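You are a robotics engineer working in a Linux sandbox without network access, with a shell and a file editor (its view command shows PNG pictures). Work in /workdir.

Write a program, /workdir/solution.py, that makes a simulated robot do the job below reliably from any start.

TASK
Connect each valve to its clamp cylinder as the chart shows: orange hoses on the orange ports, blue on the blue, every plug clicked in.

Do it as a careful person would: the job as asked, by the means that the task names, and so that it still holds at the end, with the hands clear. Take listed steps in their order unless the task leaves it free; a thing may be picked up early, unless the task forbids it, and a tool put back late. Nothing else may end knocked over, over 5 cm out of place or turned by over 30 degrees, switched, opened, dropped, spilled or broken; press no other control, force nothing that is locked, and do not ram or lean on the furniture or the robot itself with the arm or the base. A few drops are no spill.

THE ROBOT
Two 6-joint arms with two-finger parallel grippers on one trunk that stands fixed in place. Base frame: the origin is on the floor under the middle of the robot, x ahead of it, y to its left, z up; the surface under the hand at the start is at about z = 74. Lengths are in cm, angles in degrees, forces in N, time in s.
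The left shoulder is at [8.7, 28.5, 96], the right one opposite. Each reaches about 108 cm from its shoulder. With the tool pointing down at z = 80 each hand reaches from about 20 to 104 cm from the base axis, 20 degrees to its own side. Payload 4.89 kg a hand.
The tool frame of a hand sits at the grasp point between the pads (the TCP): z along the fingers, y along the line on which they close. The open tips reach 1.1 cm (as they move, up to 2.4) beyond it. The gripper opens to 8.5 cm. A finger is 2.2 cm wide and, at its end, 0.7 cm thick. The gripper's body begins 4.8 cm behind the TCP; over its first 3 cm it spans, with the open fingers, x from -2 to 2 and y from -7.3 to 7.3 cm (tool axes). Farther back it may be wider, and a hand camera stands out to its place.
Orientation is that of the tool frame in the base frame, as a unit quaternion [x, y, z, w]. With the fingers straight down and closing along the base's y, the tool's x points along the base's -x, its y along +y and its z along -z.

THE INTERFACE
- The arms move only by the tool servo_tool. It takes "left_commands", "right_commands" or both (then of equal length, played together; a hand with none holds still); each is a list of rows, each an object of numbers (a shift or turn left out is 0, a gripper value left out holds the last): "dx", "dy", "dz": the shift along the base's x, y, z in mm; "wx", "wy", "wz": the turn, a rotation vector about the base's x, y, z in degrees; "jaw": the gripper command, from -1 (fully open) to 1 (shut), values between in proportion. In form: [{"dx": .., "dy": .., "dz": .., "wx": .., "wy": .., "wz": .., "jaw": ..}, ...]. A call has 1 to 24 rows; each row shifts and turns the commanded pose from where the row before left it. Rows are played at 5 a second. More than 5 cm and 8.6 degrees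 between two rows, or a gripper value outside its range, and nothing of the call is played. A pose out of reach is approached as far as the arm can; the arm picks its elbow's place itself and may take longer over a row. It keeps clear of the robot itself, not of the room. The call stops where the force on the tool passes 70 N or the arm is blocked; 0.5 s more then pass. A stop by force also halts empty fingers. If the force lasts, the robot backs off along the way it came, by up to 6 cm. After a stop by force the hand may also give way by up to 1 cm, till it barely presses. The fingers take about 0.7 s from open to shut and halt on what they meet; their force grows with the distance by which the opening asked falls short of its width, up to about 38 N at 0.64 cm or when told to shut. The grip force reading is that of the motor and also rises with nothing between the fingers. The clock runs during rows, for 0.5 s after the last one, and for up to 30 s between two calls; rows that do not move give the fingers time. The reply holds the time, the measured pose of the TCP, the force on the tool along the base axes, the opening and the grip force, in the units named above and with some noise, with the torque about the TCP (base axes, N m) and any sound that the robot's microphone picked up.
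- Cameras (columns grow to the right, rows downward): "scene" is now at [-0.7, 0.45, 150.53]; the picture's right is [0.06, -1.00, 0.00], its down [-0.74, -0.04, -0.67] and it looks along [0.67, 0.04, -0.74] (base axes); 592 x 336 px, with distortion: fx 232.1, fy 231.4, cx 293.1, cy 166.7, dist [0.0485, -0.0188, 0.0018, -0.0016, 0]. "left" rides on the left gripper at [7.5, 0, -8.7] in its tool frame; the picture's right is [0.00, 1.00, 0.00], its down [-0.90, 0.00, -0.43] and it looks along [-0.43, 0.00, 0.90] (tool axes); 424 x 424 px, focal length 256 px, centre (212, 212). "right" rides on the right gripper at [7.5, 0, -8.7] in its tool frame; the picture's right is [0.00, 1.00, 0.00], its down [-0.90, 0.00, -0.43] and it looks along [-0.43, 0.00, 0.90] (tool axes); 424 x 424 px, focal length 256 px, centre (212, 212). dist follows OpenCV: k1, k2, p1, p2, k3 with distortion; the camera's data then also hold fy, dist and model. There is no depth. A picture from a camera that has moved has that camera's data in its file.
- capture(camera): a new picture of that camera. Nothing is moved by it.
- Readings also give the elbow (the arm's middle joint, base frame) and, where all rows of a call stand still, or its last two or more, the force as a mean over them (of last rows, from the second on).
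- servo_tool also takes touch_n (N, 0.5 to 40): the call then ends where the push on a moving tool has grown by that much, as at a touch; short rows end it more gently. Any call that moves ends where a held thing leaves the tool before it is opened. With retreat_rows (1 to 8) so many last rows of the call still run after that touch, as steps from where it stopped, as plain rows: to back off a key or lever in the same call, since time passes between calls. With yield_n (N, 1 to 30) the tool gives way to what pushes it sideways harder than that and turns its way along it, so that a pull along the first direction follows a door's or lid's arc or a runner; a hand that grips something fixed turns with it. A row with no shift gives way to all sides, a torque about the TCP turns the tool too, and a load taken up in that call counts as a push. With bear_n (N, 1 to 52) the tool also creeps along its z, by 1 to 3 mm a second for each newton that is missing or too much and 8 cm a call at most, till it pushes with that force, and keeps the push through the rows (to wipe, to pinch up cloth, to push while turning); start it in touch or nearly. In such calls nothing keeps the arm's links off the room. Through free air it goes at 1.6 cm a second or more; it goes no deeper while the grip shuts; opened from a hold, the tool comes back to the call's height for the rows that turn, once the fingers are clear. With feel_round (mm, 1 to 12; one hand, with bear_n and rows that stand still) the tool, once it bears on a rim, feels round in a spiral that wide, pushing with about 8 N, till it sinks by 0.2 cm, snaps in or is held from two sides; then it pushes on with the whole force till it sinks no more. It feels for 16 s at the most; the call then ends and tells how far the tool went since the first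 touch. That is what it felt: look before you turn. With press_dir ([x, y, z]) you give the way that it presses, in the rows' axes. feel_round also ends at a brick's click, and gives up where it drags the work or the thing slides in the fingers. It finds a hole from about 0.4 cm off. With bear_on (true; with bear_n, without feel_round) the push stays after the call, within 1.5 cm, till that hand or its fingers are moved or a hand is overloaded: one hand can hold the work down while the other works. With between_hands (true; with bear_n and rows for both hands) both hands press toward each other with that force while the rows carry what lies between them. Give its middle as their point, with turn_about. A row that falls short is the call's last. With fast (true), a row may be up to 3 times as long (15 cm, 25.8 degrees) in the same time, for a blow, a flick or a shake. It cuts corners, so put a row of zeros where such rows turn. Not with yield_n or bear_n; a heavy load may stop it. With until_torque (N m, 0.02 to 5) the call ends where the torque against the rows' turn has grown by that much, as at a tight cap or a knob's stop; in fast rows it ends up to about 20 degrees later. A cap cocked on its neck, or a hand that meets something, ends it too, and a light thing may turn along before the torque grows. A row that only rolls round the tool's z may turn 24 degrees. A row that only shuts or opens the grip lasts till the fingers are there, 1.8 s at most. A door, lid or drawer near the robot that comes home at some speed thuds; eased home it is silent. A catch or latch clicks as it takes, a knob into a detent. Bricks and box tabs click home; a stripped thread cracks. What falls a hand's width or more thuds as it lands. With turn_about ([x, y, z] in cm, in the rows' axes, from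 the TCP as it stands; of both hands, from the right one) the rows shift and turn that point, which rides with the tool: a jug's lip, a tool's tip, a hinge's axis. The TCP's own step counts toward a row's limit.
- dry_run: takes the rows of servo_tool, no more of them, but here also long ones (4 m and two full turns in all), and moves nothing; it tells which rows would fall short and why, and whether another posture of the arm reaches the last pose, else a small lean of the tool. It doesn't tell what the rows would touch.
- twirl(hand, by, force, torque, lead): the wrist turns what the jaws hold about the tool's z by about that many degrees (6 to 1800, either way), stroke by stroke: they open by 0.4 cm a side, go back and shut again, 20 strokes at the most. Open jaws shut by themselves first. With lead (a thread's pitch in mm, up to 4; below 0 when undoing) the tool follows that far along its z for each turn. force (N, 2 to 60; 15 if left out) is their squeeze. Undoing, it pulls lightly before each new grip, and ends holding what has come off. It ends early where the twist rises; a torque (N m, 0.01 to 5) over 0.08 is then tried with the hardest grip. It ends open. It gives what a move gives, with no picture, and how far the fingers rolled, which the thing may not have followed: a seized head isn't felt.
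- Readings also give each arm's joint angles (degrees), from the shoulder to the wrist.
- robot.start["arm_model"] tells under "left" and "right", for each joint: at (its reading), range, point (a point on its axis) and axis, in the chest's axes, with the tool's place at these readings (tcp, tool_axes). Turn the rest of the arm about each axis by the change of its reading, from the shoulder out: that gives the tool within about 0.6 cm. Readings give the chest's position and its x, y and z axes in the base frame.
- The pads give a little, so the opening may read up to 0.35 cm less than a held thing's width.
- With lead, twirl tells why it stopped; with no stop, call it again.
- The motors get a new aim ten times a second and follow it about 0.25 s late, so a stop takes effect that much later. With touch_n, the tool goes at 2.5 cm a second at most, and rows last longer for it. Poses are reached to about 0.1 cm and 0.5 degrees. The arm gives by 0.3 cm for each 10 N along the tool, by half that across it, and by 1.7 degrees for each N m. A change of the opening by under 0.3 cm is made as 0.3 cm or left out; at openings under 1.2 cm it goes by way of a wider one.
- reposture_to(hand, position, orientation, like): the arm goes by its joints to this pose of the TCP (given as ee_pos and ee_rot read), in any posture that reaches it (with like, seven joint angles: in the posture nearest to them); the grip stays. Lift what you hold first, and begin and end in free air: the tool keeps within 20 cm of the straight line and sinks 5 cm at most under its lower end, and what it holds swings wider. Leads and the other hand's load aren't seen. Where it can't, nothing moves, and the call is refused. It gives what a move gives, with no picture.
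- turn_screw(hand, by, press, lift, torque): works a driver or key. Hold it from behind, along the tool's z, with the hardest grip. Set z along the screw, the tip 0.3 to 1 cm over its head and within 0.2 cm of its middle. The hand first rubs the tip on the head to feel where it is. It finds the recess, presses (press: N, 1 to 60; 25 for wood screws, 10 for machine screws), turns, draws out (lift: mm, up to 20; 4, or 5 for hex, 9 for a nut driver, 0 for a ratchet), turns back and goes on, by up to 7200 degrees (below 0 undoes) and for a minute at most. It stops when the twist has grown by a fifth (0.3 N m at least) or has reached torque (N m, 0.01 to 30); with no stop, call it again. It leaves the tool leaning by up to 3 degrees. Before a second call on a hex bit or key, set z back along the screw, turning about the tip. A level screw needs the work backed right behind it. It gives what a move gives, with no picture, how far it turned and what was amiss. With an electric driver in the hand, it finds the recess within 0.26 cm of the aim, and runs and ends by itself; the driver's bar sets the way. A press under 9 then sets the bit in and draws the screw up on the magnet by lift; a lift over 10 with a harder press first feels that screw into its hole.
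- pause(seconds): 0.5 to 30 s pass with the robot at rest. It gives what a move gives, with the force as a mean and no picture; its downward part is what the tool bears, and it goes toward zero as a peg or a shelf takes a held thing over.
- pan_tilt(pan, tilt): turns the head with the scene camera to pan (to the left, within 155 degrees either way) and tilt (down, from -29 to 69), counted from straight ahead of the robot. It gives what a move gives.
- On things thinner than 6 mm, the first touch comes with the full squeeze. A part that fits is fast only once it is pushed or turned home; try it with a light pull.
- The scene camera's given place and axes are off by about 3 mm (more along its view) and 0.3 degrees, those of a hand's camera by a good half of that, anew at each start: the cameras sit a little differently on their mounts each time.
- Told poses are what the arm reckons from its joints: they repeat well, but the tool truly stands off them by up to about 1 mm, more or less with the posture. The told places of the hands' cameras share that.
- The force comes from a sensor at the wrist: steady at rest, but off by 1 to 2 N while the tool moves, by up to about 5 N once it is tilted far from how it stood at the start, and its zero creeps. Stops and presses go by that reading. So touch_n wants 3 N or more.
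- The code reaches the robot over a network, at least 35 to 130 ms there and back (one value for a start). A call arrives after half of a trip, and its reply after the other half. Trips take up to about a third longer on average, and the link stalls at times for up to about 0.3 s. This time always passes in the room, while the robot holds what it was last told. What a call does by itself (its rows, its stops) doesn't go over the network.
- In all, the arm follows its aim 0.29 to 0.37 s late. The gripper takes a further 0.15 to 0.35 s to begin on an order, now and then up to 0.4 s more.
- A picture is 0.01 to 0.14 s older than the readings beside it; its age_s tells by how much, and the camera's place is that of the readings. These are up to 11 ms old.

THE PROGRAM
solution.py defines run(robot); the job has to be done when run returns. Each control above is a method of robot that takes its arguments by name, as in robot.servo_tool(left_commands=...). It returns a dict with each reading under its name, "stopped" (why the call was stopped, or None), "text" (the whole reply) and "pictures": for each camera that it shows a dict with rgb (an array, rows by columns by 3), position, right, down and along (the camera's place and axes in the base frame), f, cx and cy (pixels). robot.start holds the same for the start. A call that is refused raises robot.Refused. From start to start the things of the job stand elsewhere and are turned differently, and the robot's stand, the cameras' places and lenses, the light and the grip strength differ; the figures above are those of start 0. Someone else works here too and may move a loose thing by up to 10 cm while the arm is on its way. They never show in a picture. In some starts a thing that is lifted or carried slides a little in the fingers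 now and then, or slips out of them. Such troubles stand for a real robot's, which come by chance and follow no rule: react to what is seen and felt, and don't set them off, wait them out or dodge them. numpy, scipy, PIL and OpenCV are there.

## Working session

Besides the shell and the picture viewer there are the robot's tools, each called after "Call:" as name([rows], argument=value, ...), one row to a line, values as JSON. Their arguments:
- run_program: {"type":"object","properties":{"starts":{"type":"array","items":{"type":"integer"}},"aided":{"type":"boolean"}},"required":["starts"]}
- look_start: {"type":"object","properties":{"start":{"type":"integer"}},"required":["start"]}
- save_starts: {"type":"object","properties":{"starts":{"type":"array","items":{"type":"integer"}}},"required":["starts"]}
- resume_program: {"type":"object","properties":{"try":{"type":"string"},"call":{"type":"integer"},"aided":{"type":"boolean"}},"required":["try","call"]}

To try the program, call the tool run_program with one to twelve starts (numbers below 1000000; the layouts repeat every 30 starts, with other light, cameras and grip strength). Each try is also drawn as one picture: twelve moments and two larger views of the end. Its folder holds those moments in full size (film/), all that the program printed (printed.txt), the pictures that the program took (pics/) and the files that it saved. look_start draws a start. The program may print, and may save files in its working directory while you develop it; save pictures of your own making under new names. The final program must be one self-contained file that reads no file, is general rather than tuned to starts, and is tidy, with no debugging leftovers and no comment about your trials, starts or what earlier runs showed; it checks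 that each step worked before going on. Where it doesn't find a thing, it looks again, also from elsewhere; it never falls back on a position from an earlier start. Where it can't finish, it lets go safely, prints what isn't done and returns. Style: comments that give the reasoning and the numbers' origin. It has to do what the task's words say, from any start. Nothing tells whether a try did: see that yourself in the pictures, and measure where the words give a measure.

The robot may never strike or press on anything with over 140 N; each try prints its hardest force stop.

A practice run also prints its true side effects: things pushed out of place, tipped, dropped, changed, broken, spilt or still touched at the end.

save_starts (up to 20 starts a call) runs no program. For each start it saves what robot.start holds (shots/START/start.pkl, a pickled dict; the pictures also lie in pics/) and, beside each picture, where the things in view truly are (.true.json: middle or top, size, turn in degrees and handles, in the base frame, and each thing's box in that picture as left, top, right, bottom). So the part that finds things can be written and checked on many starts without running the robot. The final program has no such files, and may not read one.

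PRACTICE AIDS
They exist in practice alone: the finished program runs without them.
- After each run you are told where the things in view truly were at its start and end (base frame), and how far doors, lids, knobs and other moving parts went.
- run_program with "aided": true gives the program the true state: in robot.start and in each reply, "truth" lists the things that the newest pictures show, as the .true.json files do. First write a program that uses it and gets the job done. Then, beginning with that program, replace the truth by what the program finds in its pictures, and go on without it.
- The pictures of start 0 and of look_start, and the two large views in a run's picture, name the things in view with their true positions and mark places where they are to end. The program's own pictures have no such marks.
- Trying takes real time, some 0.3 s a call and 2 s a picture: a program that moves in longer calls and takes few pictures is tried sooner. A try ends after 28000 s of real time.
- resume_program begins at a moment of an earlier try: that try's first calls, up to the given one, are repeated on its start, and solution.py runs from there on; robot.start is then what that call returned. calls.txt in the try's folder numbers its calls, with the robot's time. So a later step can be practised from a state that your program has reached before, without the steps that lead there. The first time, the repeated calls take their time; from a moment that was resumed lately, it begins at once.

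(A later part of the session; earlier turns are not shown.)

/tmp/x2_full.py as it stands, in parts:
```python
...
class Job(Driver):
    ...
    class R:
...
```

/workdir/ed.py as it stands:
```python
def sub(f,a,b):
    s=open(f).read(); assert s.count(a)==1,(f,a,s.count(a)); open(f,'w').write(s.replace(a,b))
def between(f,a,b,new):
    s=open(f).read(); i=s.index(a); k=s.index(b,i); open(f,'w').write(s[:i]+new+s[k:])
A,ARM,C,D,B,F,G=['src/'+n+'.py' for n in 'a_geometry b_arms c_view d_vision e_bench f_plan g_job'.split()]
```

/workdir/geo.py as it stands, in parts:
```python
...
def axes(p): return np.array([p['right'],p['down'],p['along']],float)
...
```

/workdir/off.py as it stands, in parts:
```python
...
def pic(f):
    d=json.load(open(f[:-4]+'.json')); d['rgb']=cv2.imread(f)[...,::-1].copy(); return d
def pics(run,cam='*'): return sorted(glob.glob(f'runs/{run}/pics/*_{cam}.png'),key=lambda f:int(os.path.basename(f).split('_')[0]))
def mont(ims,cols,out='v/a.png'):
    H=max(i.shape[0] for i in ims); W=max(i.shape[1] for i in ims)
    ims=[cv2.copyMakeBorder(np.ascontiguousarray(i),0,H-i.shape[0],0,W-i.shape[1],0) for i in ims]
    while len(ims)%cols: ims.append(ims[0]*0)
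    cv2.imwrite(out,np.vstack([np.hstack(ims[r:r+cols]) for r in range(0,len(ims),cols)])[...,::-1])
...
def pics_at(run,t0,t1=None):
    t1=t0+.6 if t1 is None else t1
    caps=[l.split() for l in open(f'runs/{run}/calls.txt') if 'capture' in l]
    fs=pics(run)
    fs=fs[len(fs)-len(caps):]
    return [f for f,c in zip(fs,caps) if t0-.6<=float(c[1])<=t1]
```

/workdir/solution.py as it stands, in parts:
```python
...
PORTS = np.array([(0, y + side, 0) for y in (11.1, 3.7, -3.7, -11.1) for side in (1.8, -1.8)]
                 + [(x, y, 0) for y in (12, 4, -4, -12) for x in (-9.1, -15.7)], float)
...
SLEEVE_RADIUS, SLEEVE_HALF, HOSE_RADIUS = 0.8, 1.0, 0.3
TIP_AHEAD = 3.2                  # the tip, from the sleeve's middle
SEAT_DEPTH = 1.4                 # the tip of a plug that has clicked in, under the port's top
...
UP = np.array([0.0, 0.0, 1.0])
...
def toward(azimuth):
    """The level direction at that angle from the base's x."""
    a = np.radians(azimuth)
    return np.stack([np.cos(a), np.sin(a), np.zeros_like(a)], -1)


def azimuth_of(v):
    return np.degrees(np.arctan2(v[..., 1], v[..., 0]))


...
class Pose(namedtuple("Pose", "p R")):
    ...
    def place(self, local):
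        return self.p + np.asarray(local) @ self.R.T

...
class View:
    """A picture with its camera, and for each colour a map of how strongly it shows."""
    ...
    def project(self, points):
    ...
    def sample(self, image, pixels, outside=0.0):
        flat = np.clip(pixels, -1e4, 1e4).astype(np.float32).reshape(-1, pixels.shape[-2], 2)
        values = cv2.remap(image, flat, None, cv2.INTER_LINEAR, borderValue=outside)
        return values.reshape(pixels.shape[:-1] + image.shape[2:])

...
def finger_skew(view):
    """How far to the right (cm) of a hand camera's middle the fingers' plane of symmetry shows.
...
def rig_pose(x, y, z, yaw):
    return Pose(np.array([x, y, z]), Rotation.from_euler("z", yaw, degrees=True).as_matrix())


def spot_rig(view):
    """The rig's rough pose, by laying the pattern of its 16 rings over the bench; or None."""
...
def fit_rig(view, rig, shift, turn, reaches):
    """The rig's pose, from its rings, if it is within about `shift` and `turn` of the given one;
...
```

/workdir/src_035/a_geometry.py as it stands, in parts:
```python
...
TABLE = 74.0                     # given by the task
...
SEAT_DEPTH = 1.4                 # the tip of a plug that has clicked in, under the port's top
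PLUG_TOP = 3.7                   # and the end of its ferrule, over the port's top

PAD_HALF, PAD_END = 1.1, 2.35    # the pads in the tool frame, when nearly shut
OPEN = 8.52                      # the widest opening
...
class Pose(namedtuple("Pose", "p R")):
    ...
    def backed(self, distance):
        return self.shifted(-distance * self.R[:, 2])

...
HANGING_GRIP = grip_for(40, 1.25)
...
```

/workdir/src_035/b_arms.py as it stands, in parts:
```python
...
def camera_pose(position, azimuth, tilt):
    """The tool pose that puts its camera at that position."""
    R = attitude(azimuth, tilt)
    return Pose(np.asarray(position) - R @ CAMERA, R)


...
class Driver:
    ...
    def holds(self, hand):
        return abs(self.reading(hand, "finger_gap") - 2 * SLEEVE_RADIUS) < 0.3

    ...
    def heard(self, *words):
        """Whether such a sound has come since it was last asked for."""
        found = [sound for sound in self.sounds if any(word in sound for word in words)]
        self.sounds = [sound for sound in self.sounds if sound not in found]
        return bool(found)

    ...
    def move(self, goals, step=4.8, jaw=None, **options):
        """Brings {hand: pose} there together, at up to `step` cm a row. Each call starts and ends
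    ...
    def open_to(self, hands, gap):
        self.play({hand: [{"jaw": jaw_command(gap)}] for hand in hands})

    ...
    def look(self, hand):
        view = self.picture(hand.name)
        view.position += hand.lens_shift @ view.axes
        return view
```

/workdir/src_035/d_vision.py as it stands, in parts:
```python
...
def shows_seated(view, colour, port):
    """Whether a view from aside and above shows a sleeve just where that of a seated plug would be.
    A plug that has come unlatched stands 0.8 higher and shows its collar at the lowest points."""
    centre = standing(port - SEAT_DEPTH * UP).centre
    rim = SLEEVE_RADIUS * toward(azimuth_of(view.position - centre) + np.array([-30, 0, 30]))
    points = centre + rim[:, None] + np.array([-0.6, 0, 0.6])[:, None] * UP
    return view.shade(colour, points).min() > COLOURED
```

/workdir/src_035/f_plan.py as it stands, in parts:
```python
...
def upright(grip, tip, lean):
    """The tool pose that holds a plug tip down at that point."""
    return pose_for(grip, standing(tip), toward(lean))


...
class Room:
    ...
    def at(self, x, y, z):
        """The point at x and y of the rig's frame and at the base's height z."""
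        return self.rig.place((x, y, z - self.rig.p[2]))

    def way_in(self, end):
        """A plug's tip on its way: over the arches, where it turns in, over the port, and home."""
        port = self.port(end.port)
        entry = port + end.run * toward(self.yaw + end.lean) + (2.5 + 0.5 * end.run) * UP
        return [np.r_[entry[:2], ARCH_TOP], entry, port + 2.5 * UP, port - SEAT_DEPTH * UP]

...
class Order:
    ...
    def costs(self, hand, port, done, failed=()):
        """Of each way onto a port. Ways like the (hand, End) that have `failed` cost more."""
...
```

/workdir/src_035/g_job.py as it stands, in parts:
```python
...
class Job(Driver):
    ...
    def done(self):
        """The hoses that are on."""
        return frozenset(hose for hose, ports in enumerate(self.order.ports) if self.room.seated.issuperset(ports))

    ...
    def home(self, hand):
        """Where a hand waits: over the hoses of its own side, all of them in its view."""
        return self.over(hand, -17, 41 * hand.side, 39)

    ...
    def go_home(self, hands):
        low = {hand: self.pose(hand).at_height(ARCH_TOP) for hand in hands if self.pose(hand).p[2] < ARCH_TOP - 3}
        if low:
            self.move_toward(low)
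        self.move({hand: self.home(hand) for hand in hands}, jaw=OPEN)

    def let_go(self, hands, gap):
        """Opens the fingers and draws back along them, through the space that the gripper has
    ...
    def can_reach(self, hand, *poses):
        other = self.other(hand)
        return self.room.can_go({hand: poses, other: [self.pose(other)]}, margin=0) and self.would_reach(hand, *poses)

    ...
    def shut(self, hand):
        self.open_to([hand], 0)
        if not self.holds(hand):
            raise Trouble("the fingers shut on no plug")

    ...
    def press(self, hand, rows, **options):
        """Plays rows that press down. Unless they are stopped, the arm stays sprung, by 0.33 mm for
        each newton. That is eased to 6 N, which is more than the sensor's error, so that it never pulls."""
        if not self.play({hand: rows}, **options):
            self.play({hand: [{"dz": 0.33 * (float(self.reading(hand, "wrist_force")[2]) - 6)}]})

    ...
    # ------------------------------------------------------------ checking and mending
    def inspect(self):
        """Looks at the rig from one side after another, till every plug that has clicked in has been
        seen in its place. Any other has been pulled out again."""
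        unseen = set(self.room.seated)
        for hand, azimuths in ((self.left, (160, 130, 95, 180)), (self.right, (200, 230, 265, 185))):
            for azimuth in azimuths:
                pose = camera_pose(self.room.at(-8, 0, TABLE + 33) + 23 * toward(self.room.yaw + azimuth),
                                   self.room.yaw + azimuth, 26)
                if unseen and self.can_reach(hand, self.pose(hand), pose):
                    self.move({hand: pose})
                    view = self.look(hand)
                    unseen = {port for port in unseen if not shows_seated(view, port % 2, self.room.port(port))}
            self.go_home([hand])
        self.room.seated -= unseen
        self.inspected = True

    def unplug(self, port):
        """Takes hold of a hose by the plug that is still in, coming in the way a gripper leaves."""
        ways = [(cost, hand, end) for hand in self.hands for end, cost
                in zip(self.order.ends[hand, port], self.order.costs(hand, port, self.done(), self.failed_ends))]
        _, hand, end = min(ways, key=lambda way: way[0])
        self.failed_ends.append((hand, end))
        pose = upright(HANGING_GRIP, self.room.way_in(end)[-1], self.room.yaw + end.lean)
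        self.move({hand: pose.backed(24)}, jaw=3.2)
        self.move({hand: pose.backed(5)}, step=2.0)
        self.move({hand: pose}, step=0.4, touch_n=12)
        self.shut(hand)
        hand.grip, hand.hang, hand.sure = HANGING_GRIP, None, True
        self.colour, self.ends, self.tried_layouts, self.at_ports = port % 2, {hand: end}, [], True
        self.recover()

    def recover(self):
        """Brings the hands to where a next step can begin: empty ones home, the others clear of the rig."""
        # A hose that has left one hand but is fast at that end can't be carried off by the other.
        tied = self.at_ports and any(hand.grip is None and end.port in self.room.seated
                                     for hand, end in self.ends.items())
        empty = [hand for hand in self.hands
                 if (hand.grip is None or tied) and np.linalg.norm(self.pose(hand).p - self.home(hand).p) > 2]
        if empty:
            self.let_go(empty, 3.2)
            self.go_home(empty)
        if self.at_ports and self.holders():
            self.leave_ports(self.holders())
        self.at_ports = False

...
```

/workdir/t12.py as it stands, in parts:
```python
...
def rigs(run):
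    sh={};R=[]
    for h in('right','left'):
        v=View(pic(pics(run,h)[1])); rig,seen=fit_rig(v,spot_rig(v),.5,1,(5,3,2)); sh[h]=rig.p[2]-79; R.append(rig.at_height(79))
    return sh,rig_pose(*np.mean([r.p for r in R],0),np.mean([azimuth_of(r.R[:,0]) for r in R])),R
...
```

```bash
cd /workdir && cat > t30.py <<'EOF'
from off import *
from solution import *
def setup(run):
    sh={};rigs=[]
    for h in('right','left'):
        v=View(pic(pics(run,h)[1])); k=finger_skew(v); v.position-=k*v.axes[0]; r=fit_rig(v,spot_rig(v),.5,1,(5,3,2))[0]; sh[h]=np.array([float(-k),0,float(r.p[2]-79)]); rigs.append(np.r_[r.p[:2],79,azimuth_of(r.R[:,0])])
    return rig_pose(*np.mean(rigs,0)),sh
def inspections(run):
    L=[l.split() for l in open(f'runs/{run}/log.txt')]
    a=[float(l[0]) for l in L if len(l)>1 and l[1]=='inspect']; b=[float(l[0]) for l in L if len(l)>1 and l[1]=='INSPECT']
    return list(zip(a,b))
def pts(v,rig,rise=0):
    c=rig.place(PORTS)+(TIP_AHEAD-SEAT_DEPTH+rise)*UP
    rim=SLEEVE_RADIUS*toward(azimuth_of(v.position-c)[:,None]+np.array([-30,0,30]))
    return (c[:,None,None]+rim[:,:,None]+np.array([-0.6,0,0.6])[:,None]*UP).reshape(16,9,3)
def shades(v,rig,shift=(0,0),rise=0):
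    return (v.sample(v.colour[0],v.project(pts(v,rig,rise))+shift)*(-1)**np.arange(16)[:,None]).min(1)
if __name__=='__main__':
  for run in sorted(glob.glob('runs/035_*')):
    run=run[5:]; rig,sh=setup(run)
    for t0,t1 in inspections(run):
        A=[];Bf=[];Cs=[];info=[];Lo=[]
        for f in pics_at(run,t0+1,t1):
            v=View(pic(f)); h='left' if 'left' in f else 'right'; v.position+=sh[h]@v.axes
            A.append(shades(v,rig))
            r2,seen=fit_rig(v,rig,0.3,0.1,(5,3,2)); Bf.append(shades(v,r2)); Lo.append(shades(v,r2,rise=-0.8))
            S=list(product(np.arange(-4,4.1,1),repeat=2)); sc=[np.clip(shades(v,rig,s),0,0.35).sum() for s in S]; s=S[int(np.argmax(sc))]; Cs.append(shades(v,rig,s))
            info.append((np.array(s).tolist(),(v.project(pts(v,r2))-v.project(pts(v,rig))).mean((0,1)).round(1).tolist()))
        print(run,t0,len(A),info[:4])
        for n,M in(('raw',A),('fit',Bf),('shift',Cs),('low',Lo)): print('  %5s'%n,np.max(M,0))
EOF
python t30.py
```

```text
035_start32 1054.9 6 [([0.0, 3.0], [-1.1, 1.4]), ([-1.0, 4.0], [-0.7, 2.0]), ([0.0, 4.0], [-0.9, 1.8]), ([-1.0, 3.0], [-0.7, 1.7])]
    raw [0.42 0.33 0.39 0.35 0.45 0.34 0.42 0.36 0.42 0.38 0.46 0.37 0.44 0.37 0.44 0.34]
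    fit [0.35 0.33 0.38 0.36 0.39 0.35 0.39 0.27 0.39 0.37 0.41 0.33 0.37 0.34 0.42 0.35]
  shift [0.43 0.35 0.44 0.35 0.44 0.34 0.43 0.35 0.47 0.38 0.47 0.39 0.45 0.38 0.44 0.37]
    low [0.14 0.18 0.13 0.24 0.14 0.18 0.13 0.12 0.2  0.22 0.28 0.16 0.16 0.18 0.21 0.18]
035_start41 575.8 5 [([-1.0, 4.0], [-1.0, 2.9]), ([-1.0, 4.0], [-1.2, 3.9]), ([0.0, 4.0], [-0.4, 3.6]), ([-2.0, 3.0], [-1.8, 2.1])]
    raw [0.39 0.28 0.38 0.3  0.43 0.05 0.05 0.13 0.4  0.34 0.02 0.03 0.38 0.33 0.4  0.29]
    fit [ 0.41  0.34  0.41  0.32  0.43  0.03 -0.02  0.09  0.44  0.36  0.04  0.02  0.42  0.35  0.44  0.16]
  shift [ 0.43  0.34  0.42  0.35  0.43  0.04 -0.01  0.05  0.43  0.37  0.04  0.02  0.43  0.36  0.44  0.1 ]
    low [0.12 0.07 0.14 0.08 0.15 0.1  0.11 0.15 0.23 0.16 0.04 0.02 0.16 0.16 0.16 0.3 ]
035_start41 997.1 6 [([-2.0, 4.0], [-1.5, 2.7]), ([-1.0, 4.0], [-0.8, 3.1]), ([0.0, 4.0], [0.0, 3.7]), ([-2.0, 4.0], [-2.1, 2.6])]
    raw [0.4  0.28 0.4  0.31 0.42 0.29 0.41 0.3  0.2  0.34 0.41 0.35 0.43 0.36 0.4  0.27]
    fit [0.38 0.31 0.41 0.29 0.42 0.33 0.44 0.34 0.34 0.31 0.43 0.35 0.41 0.34 0.47 0.36]
  shift [0.41 0.34 0.44 0.32 0.42 0.31 0.42 0.34 0.42 0.36 0.45 0.37 0.43 0.37 0.45 0.35]
    low [0.15 0.1  0.17 0.11 0.13 0.23 0.15 0.07 0.22 0.17 0.19 0.15 0.18 0.14 0.23 0.21]
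035_start42 1133.5 2 [([0.0, -1.0], [0.4, -1.9]), ([0.0, -1.0], [0.2, -2.2])]
    raw [0.47 0.3  0.45 0.31 0.45 0.24 0.43 0.26 0.45 0.31 0.49 0.34 0.45 0.29 0.46 0.3 ]
    fit [0.45 0.3  0.45 0.32 0.46 0.23 0.44 0.24 0.49 0.34 0.45 0.27 0.47 0.3  0.47 0.29]
  shift [0.46 0.3  0.48 0.32 0.49 0.26 0.47 0.26 0.5  0.32 0.48 0.33 0.5  0.32 0.48 0.3 ]
    low [ 0.13  0.02  0.15  0.12  0.15 -0.01  0.17 -0.02  0.2   0.16  0.23  0.1   0.16  0.11  0.16  0.07]
035_start49 985.1 3 [([1.0, 2.0], [1.1, 0.6]), ([0.0, 2.0], [1.0, 0.0]), ([0.0, 1.0], [0.7, -0.7])]
    raw [0.39 0.25 0.39 0.28 0.36 0.28 0.36 0.24 0.38 0.23 0.37 0.32 0.35 0.34 0.3  0.34]
    fit [0.45 0.3  0.42 0.3  0.37 0.25 0.39 0.26 0.43 0.34 0.42 0.34 0.39 0.32 0.34 0.28]
  shift [0.41 0.32 0.43 0.26 0.42 0.32 0.39 0.31 0.4  0.36 0.46 0.35 0.46 0.37 0.42 0.34]
    low [0.14 0.08 0.14 0.05 0.12 0.03 0.12 0.06 0.2  0.14 0.2  0.28 0.12 0.1  0.13 0.1 ]
035_start50 1162.2 5 [([0.0, 2.0], [-0.1, 1.9]), ([0.0, 3.0], [0.3, 1.8]), ([0.0, 3.0], [0.3, 1.9]), ([0.0, 2.0], [-0.4, 2.3])]
    raw [0.42 0.29 0.36 0.27 0.45 0.27 0.4  0.33 0.46 0.34 0.47 0.35 0.44 0.33 0.4  0.27]
    fit [0.45 0.31 0.45 0.31 0.47 0.32 0.47 0.33 0.46 0.34 0.46 0.33 0.47 0.33 0.46 0.33]
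  shift [0.46 0.31 0.44 0.31 0.46 0.32 0.46 0.32 0.45 0.35 0.48 0.33 0.49 0.35 0.46 0.32]
    low [0.17 0.03 0.15 0.04 0.18 0.05 0.17 0.28 0.27 0.13 0.23 0.11 0.18 0.11 0.17 0.11]
035_start51 908.6 4 [([0.0, 0.0], [0.3, -0.3]), ([0.0, 0.0], [0.3, -0.1]), ([0.0, 0.0], [0.4, -0.6]), ([1.0, 0.0], [0.4, 0.4])]
    raw [0.43 0.33 0.44 0.34 0.42 0.33 0.45 0.34 0.46 0.38 0.44 0.35 0.42 0.36 0.43 0.36]
    fit [0.44 0.33 0.44 0.34 0.42 0.32 0.44 0.34 0.47 0.38 0.43 0.37 0.41 0.38 0.41 0.34]
  shift [0.42 0.33 0.43 0.33 0.42 0.33 0.41 0.33 0.45 0.39 0.44 0.35 0.42 0.37 0.43 0.34]
    low [0.14 0.06 0.15 0.08 0.1  0.06 0.12 0.08 0.21 0.19 0.17 0.14 0.12 0.15 0.1  0.14]
035_start52 843.8 6 [([-1.0, 4.0], [-0.4, 2.8]), ([-1.0, 4.0], [-0.0, 2.6]), ([-1.0, 4.0], [-0.2, 2.8]), ([-1.0, 3.0], [-0.7, 2.9])]
    raw [0.38 0.32 0.47 0.3  0.44 0.29 0.47 0.31 0.39 0.36 0.42 0.35 0.42 0.35 0.4  0.31]
    fit [0.42 0.29 0.44 0.32 0.39 0.31 0.45 0.34 0.4  0.34 0.43 0.34 0.43 0.34 0.43 0.32]
  shift [0.43 0.31 0.46 0.33 0.45 0.31 0.46 0.3  0.41 0.35 0.45 0.35 0.48 0.36 0.45 0.34]
    low [0.15 0.08 0.21 0.12 0.13 0.04 0.15 0.04 0.25 0.15 0.18 0.28 0.19 0.12 0.21 0.14]
035_start53 822.8 8 [([-3.0, 4.0], [-1.0, 2.6]), ([-1.0, 4.0], [-0.7, 2.6]), ([-1.0, 4.0], [-0.3, 3.2]), ([-2.0, 3.0], [-1.1, 2.5])]
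    raw [0.39 0.29 0.36 0.19 0.37 0.14 0.22 0.19 0.39 0.27 0.32 0.19 0.35 0.23 0.29 0.24]
    fit [0.48 0.31 0.46 0.32 0.45 0.32 0.43 0.33 0.48 0.36 0.45 0.34 0.45 0.33 0.45 0.33]
  shift [0.42 0.32 0.45 0.32 0.45 0.32 0.45 0.31 0.49 0.36 0.49 0.38 0.47 0.36 0.49 0.35]
    low [0.16 0.04 0.25 0.2  0.17 0.1  0.18 0.07 0.22 0.15 0.18 0.14 0.17 0.12 0.2  0.15]
035_start53 902.0 7 [([-3.0, 4.0], [-1.6, 2.8]), ([-1.0, 4.0], [-0.8, 2.9]), ([-1.0, 4.0], [-0.1, 3.7]), ([-3.0, 3.0], [-1.3, 2.7])]
    raw [0.36 0.26 0.3  0.21 0.39 0.18 0.3  0.2  0.39 0.01 0.34 0.18 0.34 0.3  0.28 0.23]
    fit [0.45 0.32 0.46 0.31 0.46 0.31 0.45 0.33 0.46 0.01 0.49 0.36 0.47 0.34 0.46 0.3 ]
  shift [0.47 0.32 0.42 0.32 0.48 0.31 0.48 0.32 0.43 0.03 0.49 0.37 0.48 0.35 0.48 0.36]
    low [0.17 0.08 0.14 0.16 0.21 0.08 0.17 0.08 0.24 0.07 0.16 0.13 0.17 0.3  0.18 0.13]
035_start53 979.9 8 [([-2.0, 4.0], [-1.3, 3.2]), ([-2.0, 4.0], [-0.5, 2.8]), ([-1.0, 4.0], [-0.3, 3.2]), ([-3.0, 3.0], [-1.3, 2.7])]
    raw [0.34 0.19 0.35 0.32 0.39 0.22 0.26 0.19 0.39 0.04 0.33 0.17 0.32 0.31 0.3  0.06]
    fit [0.48 0.34 0.48 0.31 0.47 0.3  0.45 0.32 0.5  0.03 0.49 0.37 0.47 0.36 0.46 0.09]
  shift [0.44 0.35 0.45 0.31 0.47 0.31 0.44 0.33 0.47 0.02 0.49 0.36 0.48 0.36 0.48 0.03]
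    low [0.16 0.07 0.22 0.09 0.13 0.19 0.15 0.08 0.23 0.04 0.25 0.13 0.17 0.3  0.24 0.08]
035_start53 1057.2 6 [([-2.0, 3.0], [-1.5, 3.3]), ([-2.0, 4.0], [-0.5, 3.5]), ([-1.0, 4.0], [0.1, 3.1]), ([-2.0, 3.0], [-1.2, 2.8])]
    raw [0.35 0.28 0.36 0.29 0.41 0.13 0.21 0.18 0.36 0.01 0.34 0.19 0.27 0.01 0.3  0.02]
    fit [ 0.47  0.28  0.43  0.31  0.46  0.33  0.46  0.32  0.48  0.01  0.49  0.35  0.47 -0.01  0.43  0.01]
  shift [0.45 0.3  0.46 0.3  0.42 0.34 0.45 0.33 0.46 0.   0.43 0.3  0.46 0.07 0.46 0.01]
    low [0.17 0.02 0.17 0.05 0.21 0.11 0.13 0.09 0.24 0.01 0.19 0.12 0.16 0.   0.14 0.08]
035_start54 827.2 2 [([1.0, 1.0], [1.2, 0.2]), ([2.0, 1.0], [1.7, -0.5])]
    raw [0.31 0.22 0.37 0.25 0.35 0.29 0.3  0.21 0.35 0.21 0.4  0.25 0.36 0.29 0.33 0.31]
    fit [0.39 0.3  0.44 0.33 0.43 0.29 0.39 0.3  0.44 0.3  0.45 0.29 0.44 0.33 0.42 0.33]
  shift [0.47 0.3  0.45 0.36 0.43 0.27 0.39 0.27 0.45 0.3  0.47 0.33 0.45 0.32 0.46 0.34]
    low [0.14 0.03 0.13 0.22 0.13 0.03 0.11 0.03 0.21 0.14 0.18 0.16 0.13 0.09 0.11 0.04]
035_start56 848.0 2 [([-1.0, 1.0], [-0.2, 0.3]), ([-1.0, 1.0], [-0.1, 0.4])]
    raw [0.43 0.28 0.42 0.29 0.37 0.3  0.38 0.24 0.43 0.29 0.36 0.26 0.42 0.27 0.41 0.28]
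    fit [0.46 0.3  0.44 0.3  0.4  0.3  0.39 0.26 0.45 0.32 0.4  0.3  0.43 0.29 0.43 0.29]
  shift [0.45 0.3  0.45 0.28 0.47 0.3  0.43 0.28 0.44 0.3  0.43 0.33 0.44 0.33 0.47 0.33]
    low [0.16 0.02 0.12 0.03 0.12 0.21 0.11 0.01 0.19 0.13 0.12 0.09 0.13 0.09 0.13 0.09]
035_start58 1809.5 2 [([0.0, 0.0], [0.4, -0.2]), ([0.0, 0.0], [1.0, -1.3])]
    raw [0.43 0.26 0.38 0.26 0.4  0.24 0.39 0.26 0.42 0.29 0.39 0.28 0.41 0.32 0.44 0.3 ]
    fit [0.37 0.27 0.39 0.32 0.4  0.26 0.38 0.26 0.37 0.28 0.39 0.27 0.42 0.3  0.44 0.28]
  shift [0.43 0.26 0.38 0.26 0.4  0.24 0.39 0.26 0.42 0.29 0.39 0.28 0.41 0.32 0.44 0.3 ]
    low [0.17 0.02 0.16 0.26 0.16 0.04 0.2  0.03 0.21 0.14 0.21 0.14 0.18 0.1  0.16 0.07]
```

```bash
cd /workdir && python - <<'EOF'
from ed import *
between(G,'    def inspect(self):','    def recover(self):','''    def inspect(self):
        """Looks at the rig from one side after another, till every plug that has clicked in has been
        seen in its place. Any other is felt for."""
        unseen = set(self.room.seated)
        for hand, azimuths in ((self.left, (160, 130, 95, 180)), (self.right, (200, 230, 265, 185))):
            for azimuth in azimuths:
                pose = camera_pose(self.room.at(-8, 0, TABLE + 33) + 23 * toward(self.room.yaw + azimuth),
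                                   self.room.yaw + azimuth, 26)
                if unseen and self.can_reach(hand, self.pose(hand), pose):
                    self.move({hand: pose})
                    view = self.look(hand)
                    # From this far the camera's errors come to 0.4 cm, so the rings are found anew in each view.
                    ports = fit_rig(view, self.room.rig, 0.3, 0.1, (5, 3, 2))[0].place(PORTS)
                    unseen = {port for port in unseen if not shows_seated(view, port % 2, ports[port])}
            self.go_home([hand])
        for port in unseen:
            self.feel_for(port)
        self.inspected = not self.heard("pop")

    def reach_for(self, port, rise):
        """Brings open fingers round a port's plug, `rise` over the usual grip, the way a gripper leaves."""
        others = [hose for hose in self.done() if port not in self.order.ports[hose]]
        ways = [(cost, hand, end) for hand in self.hands for end, cost
                in zip(self.order.ends[hand, port], self.order.costs(hand, port, others, self.failed_ends))]
        _, hand, end = min(ways, key=lambda way: way[0])
        self.failed_ends.append((hand, end))
        pose = upright(HANGING_GRIP, self.room.way_in(end)[-1] + rise * UP, self.room.yaw + end.lean)
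        self.move({hand: pose.backed(24)}, jaw=3.2)
        self.move({hand: pose.backed(5)}, step=2.0)
        self.move({hand: pose}, step=0.4, touch_n=12)
        return hand, end

    def feel_for(self, port):
        """A plug that is still in its port, latched or not, is pressed home."""
        hand, _ = self.reach_for(port, UNLATCHED)
        self.open_to([hand], 0)
        if self.holds(hand):
            self.press(hand, [{"dz": -1.7}] * 24, touch_n=30)
        else:
            self.room.seated.discard(port)
        self.let_go([hand], 2.7)
        self.go_home([hand])

    def unplug(self, port):
        """Takes a hose that has lost one port by the plug that is still in, to put it on afresh."""
        hand, end = self.reach_for(port, 0)
        self.shut(hand)
        hand.grip, hand.hang, hand.sure = HANGING_GRIP, None, True
        self.colour, self.ends, self.tried_layouts, self.at_ports = port % 2, {hand: end}, [], True
        self.recover()

''')
sub(A,'''PLUG_TOP = 3.7                   # and the end of its ferrule, over the port's top
''','''PLUG_TOP = 3.7                   # and the end of its ferrule, over the port's top
UNLATCHED = 0.8                  # how much higher a plug stands that only rests on the seal
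''')
sub(D,'''A plug that has come unlatched stands 0.8 higher and shows its collar at the lowest points."""''','''A plug that has come unlatched shows its collar at the lowest points."""''')
EOF
./lf 035_start59 0 260 | cut -c1-200 | head -70; ./lf 035_start59 770 900 | head -30; cat t20.py
```

```text
 42.1 pick 
 42.1 search 
 42.1 -> (Pick(-24.0,Loose(Plug[ 69.62 -19.29 74.79][ 0.37 -0.93 -0. ],1,side1,w0,x0),right,Grasp(3.3,slant70,[-0.19 0. 1.94],3.2)),[2])
 58.3 right t5} | None | F [0.8 0.3 1. ] tcp [ 69.68 -18.9 77.19]
 59.7 grip right Plug[-0.19 -0. 1.88][ 0.94 -0. 0.34] gap 1.64 36N off [0.08 0.32 0.52] axis [ 0.4 -0.89 -0.21]
 72.7 hand_over 
 72.7 -> ((225,135,180,1.56),[1],Plug[49.21 7.59 86. ][ 0.11 -0.11 -0.99])
 82.2 TROUBLE in take : the plug is not where it should be
 82.2 recover 
 82.2 let_go 
 91.4 hand_over 
 114.8 find_hang True Plug[ 7.4 -0. -9.32][-0.18 -0.05 -0.98] turn -76 true plugs rel 
 114.8 -> ((283.76,0,90,0.61),[1],Plug[55.56 4.94 86. ][-0.18 -0.05 -0.98])
 118.1 TROUBLE in take : the plug is not where it should be
 118.1 recover 
 118.1 hand_over 
 141.5 find_hang True Plug[ 7.35 0. -9.34][-0.16 -0.05 -0.99] turn -79 true plugs rel 
 141.5 -> ((281.47,0,45,0.79),[1],Plug[55.54 4.94 86. ][-0.16 -0.05 -0.99])
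 154.9 TROUBLE in take : the plug is not where it should be
 154.9 recover 
 154.9 let_go 
 169.9 hand_over 
 193.3 find_hang True Plug[ 7.47 0. -9.39][-0.16 -0.06 -0.99] turn -78 true plugs rel 
 193.3 -> ((282.34,0,90,0.59),[1],Plug[55.6 4.94 86. ][-0.16 -0.06 -0.99])
 211.5 left t5} | None | F [-0.5 0.2 1. ] tcp [55.77 6.1 87.19]
 212.8 grip left Plug[-0.1 -0. 1.58][0.64 0. 0.77] gap 1.60 36N off [-0.09 0.07 0.06] axis [-0.16 -0.01 -0.99]
 212.8 hand_over 
 212.8 -> ((135,225,225,0.13),[2],Plug[49.21 2.29 91. ][ 0.11 0.11 -0.99])
 217.2 let_go 
 229.4 right t5} | None | F [0.6 0.7 0.6] tcp [48.51 1.64 92.26]
 230.8 grip right Plug[-0.05 0. 1.65][0.64 0. 0.76] gap 1.60 37N off [0.22 0.21 0.21] axis [ 0.13 0.08 -0.99]
 230.8 connect 
 237.6 hover left F [-0.9 -1.5 1. ] 
 237.6 hover right F [0.5 0.9 0.2] 
 237.6 plug_in left (1,135,0) port off [ 0.11 -0.09 0.13]
 242.8 left t19} | r16 touch | F [-3.2 -1.9 2.6] tip [ 0.08 9.27 -0.87]
 246.2 left t30} | r14 touch | snap F [-3.2 -2.9 3.4] tip [ 0.15 9.22 -1.27]
 247.6 left {'bear_n': 18, 'press_dir': [0, 0, -1]} | None | F [-4. -2.1 17.9] tip [ 0.16 9.22 -1.28]
 248.4 SEAT left slant40 [-0.01 -0.04 -1.41]
 248.4 plug_in right (13,225,0) port off [-0.04 0.06 0.13]
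 253.4 right t19} | r16 touch | F [2.1 1. 0.5] tip [-15.66 -3.92 -0.8 ]
 256.2 right t30} | r11 touch | F [2. 1.2 3.9] tip [-15.62 -3.9 -0.85]
 770.8 left t30} | r14 touch | snap F [-3.1 -2.7 2.1] tip [-8.99 4. -1.3 ]
 772.0 left {'bear_n': 18, 'press_dir': [0, 0, -1]} | None | F [-6.2 -0.9 17.5] tip [-8.98 4. -1.3 ]
 772.8 SEAT left slant40 [ 0.04 0.03 -1.31]
 772.8 let_go 
 788.1 pick 
 788.1 search 
 833.3 -> (None,[12])
 833.3 draw_out 
 838.9 TROUBLE in draw_out : the hose is not where it should be
 838.9 recover 
 838.9 let_go 
 847.6 pick 
 847.6 search 
 892.3 -> (None,[12])
 892.3 draw_out 
# offline smoke test with a fake robot that follows the rows; pictures from an earlier run
from off import *
import pickle,time
import solution
from solution import *
class Fake:
    class Refused(Exception): pass
    def __init__(s,k):
        s.start=pickle.load(open(f'shots/{k}/start.pkl','rb')); s.now={k:v for k,v in s.start.items() if k!='pictures'}; s.now['time_s']=0
    def dry_run(s,**k):
        assert all(len(r)<=24 for r in k.values()); return {'text':'every row is in reach'}
    def servo_tool(s,**k):
        n=s.now=dict(s.now); n['stopped']=None; n['heard']=None
        for h in('left','right'):
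            rows=k.get(h+'_commands',[]); assert len(rows)<=24
            for r in rows:
                d=np.array([r.get(a,0) for a in('dx','dy','dz')]); w=np.array([r.get(a,0) for a in('wx','wy','wz')]); assert np.linalg.norm(d)<=50 and np.linalg.norm(w)<=8.6,(d,w)
                if k.get('touch_n')==19: d=d*.56; n['heard']='snap'; n['stopped']='touch'
                n[h+'_ee_pos']=np.array(n[h+'_ee_pos'])+d/10; n[h+'_ee_rot']=(Rotation.from_rotvec(w,degrees=True)*Rotation.from_quat(n[h+'_ee_rot'])).as_quat()
                if 'jaw' in r: n[h+'_finger_gap']=max(1.6,(1-r['jaw'])/2*8.52)
        n['time_s']+=.6+.2*max(len(k.get(h+'_commands',[])) for h in('left','right'))
        return n
SB=survey_bench
for s in map(int,sys.argv[1:]):
    if os.path.exists('log.txt'): os.remove('log.txt')
    j=Job(Fake(s)); solution._J[0]=j; j.room=Room(rig_pose(*RIG[s],79,0)); loose=[]
    links,m=read_chart(View(pic(pics(f'013_start{s}','left')[2])),j.room.rig); j.room.chart=(m-21,m+21); j.order=Order(j.room,j.hands,links)
    for h in j.hands: loose+=survey_bench(View(pic(pics(f'013_start{s}',h.name)[1])),j.room.rig)
    j.go_home(j.hands); j.look=lambda h:h; j.loose=loose
    solution.survey_bench=lambda h,r:[l for l in j.left_over if (l.plug.centre[1]>RIG[s][1])==(h.side>0)]
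    solution.plug_near=lambda v,c,g,w:g; F=solution.fit_plug; solution.fit_plug=lambda v,c,g,*a:g; j.find_port=lambda h,i:j.room.port(i); solution.shows_seated=lambda *a:True
    j.draw_out=lambda *a:False; j.left_over=loose; p0=j.pick
    def pick(): p0(); j.left_over=j.loose
    j.pick=pick; t=time.time(); j.work(); print(s,RIG[s],len(loose),'done',len(j.done()),j.now['time_s'],round(time.time()-t,1))
    print('  ',*[re.sub(r'.*Pick\(([-\d.]+),Loose.*\],(\d),side(-?1),(w.),(x.)\),(.)[a-z]+,Grasp\(([0-9.]+),slant(-?\d+).*\n',r'\6\2\4\5(\1,\8)',l) for l in open('log.txt') if 'Pick' in l])
    solution.fit_plug=F
```

```bash
cd /workdir && python - <<'EOF'
from off import *
fs=pics_at('035_start59',780,835); print(fs)
mont([pic(f)['rgb'][:330] for f in fs][:12],4)
EOF
```

```text
['runs/035_start59/pics/489_left.png', 'runs/035_start59/pics/490_right.png', 'runs/035_start59/pics/492_left.png', 'runs/035_start59/pics/495_right.png', 'runs/035_start59/pics/498_left.png', 'runs/035_start59/pics/501_right.png', 'runs/035_start59/pics/504_left.png', 'runs/035_start59/pics/507_right.png', 'runs/035_start59/pics/510_left.png', 'runs/035_start59/pics/514_right.png', 'runs/035_start59/pics/517_left.png', 'runs/035_start59/pics/520_right.png']
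```

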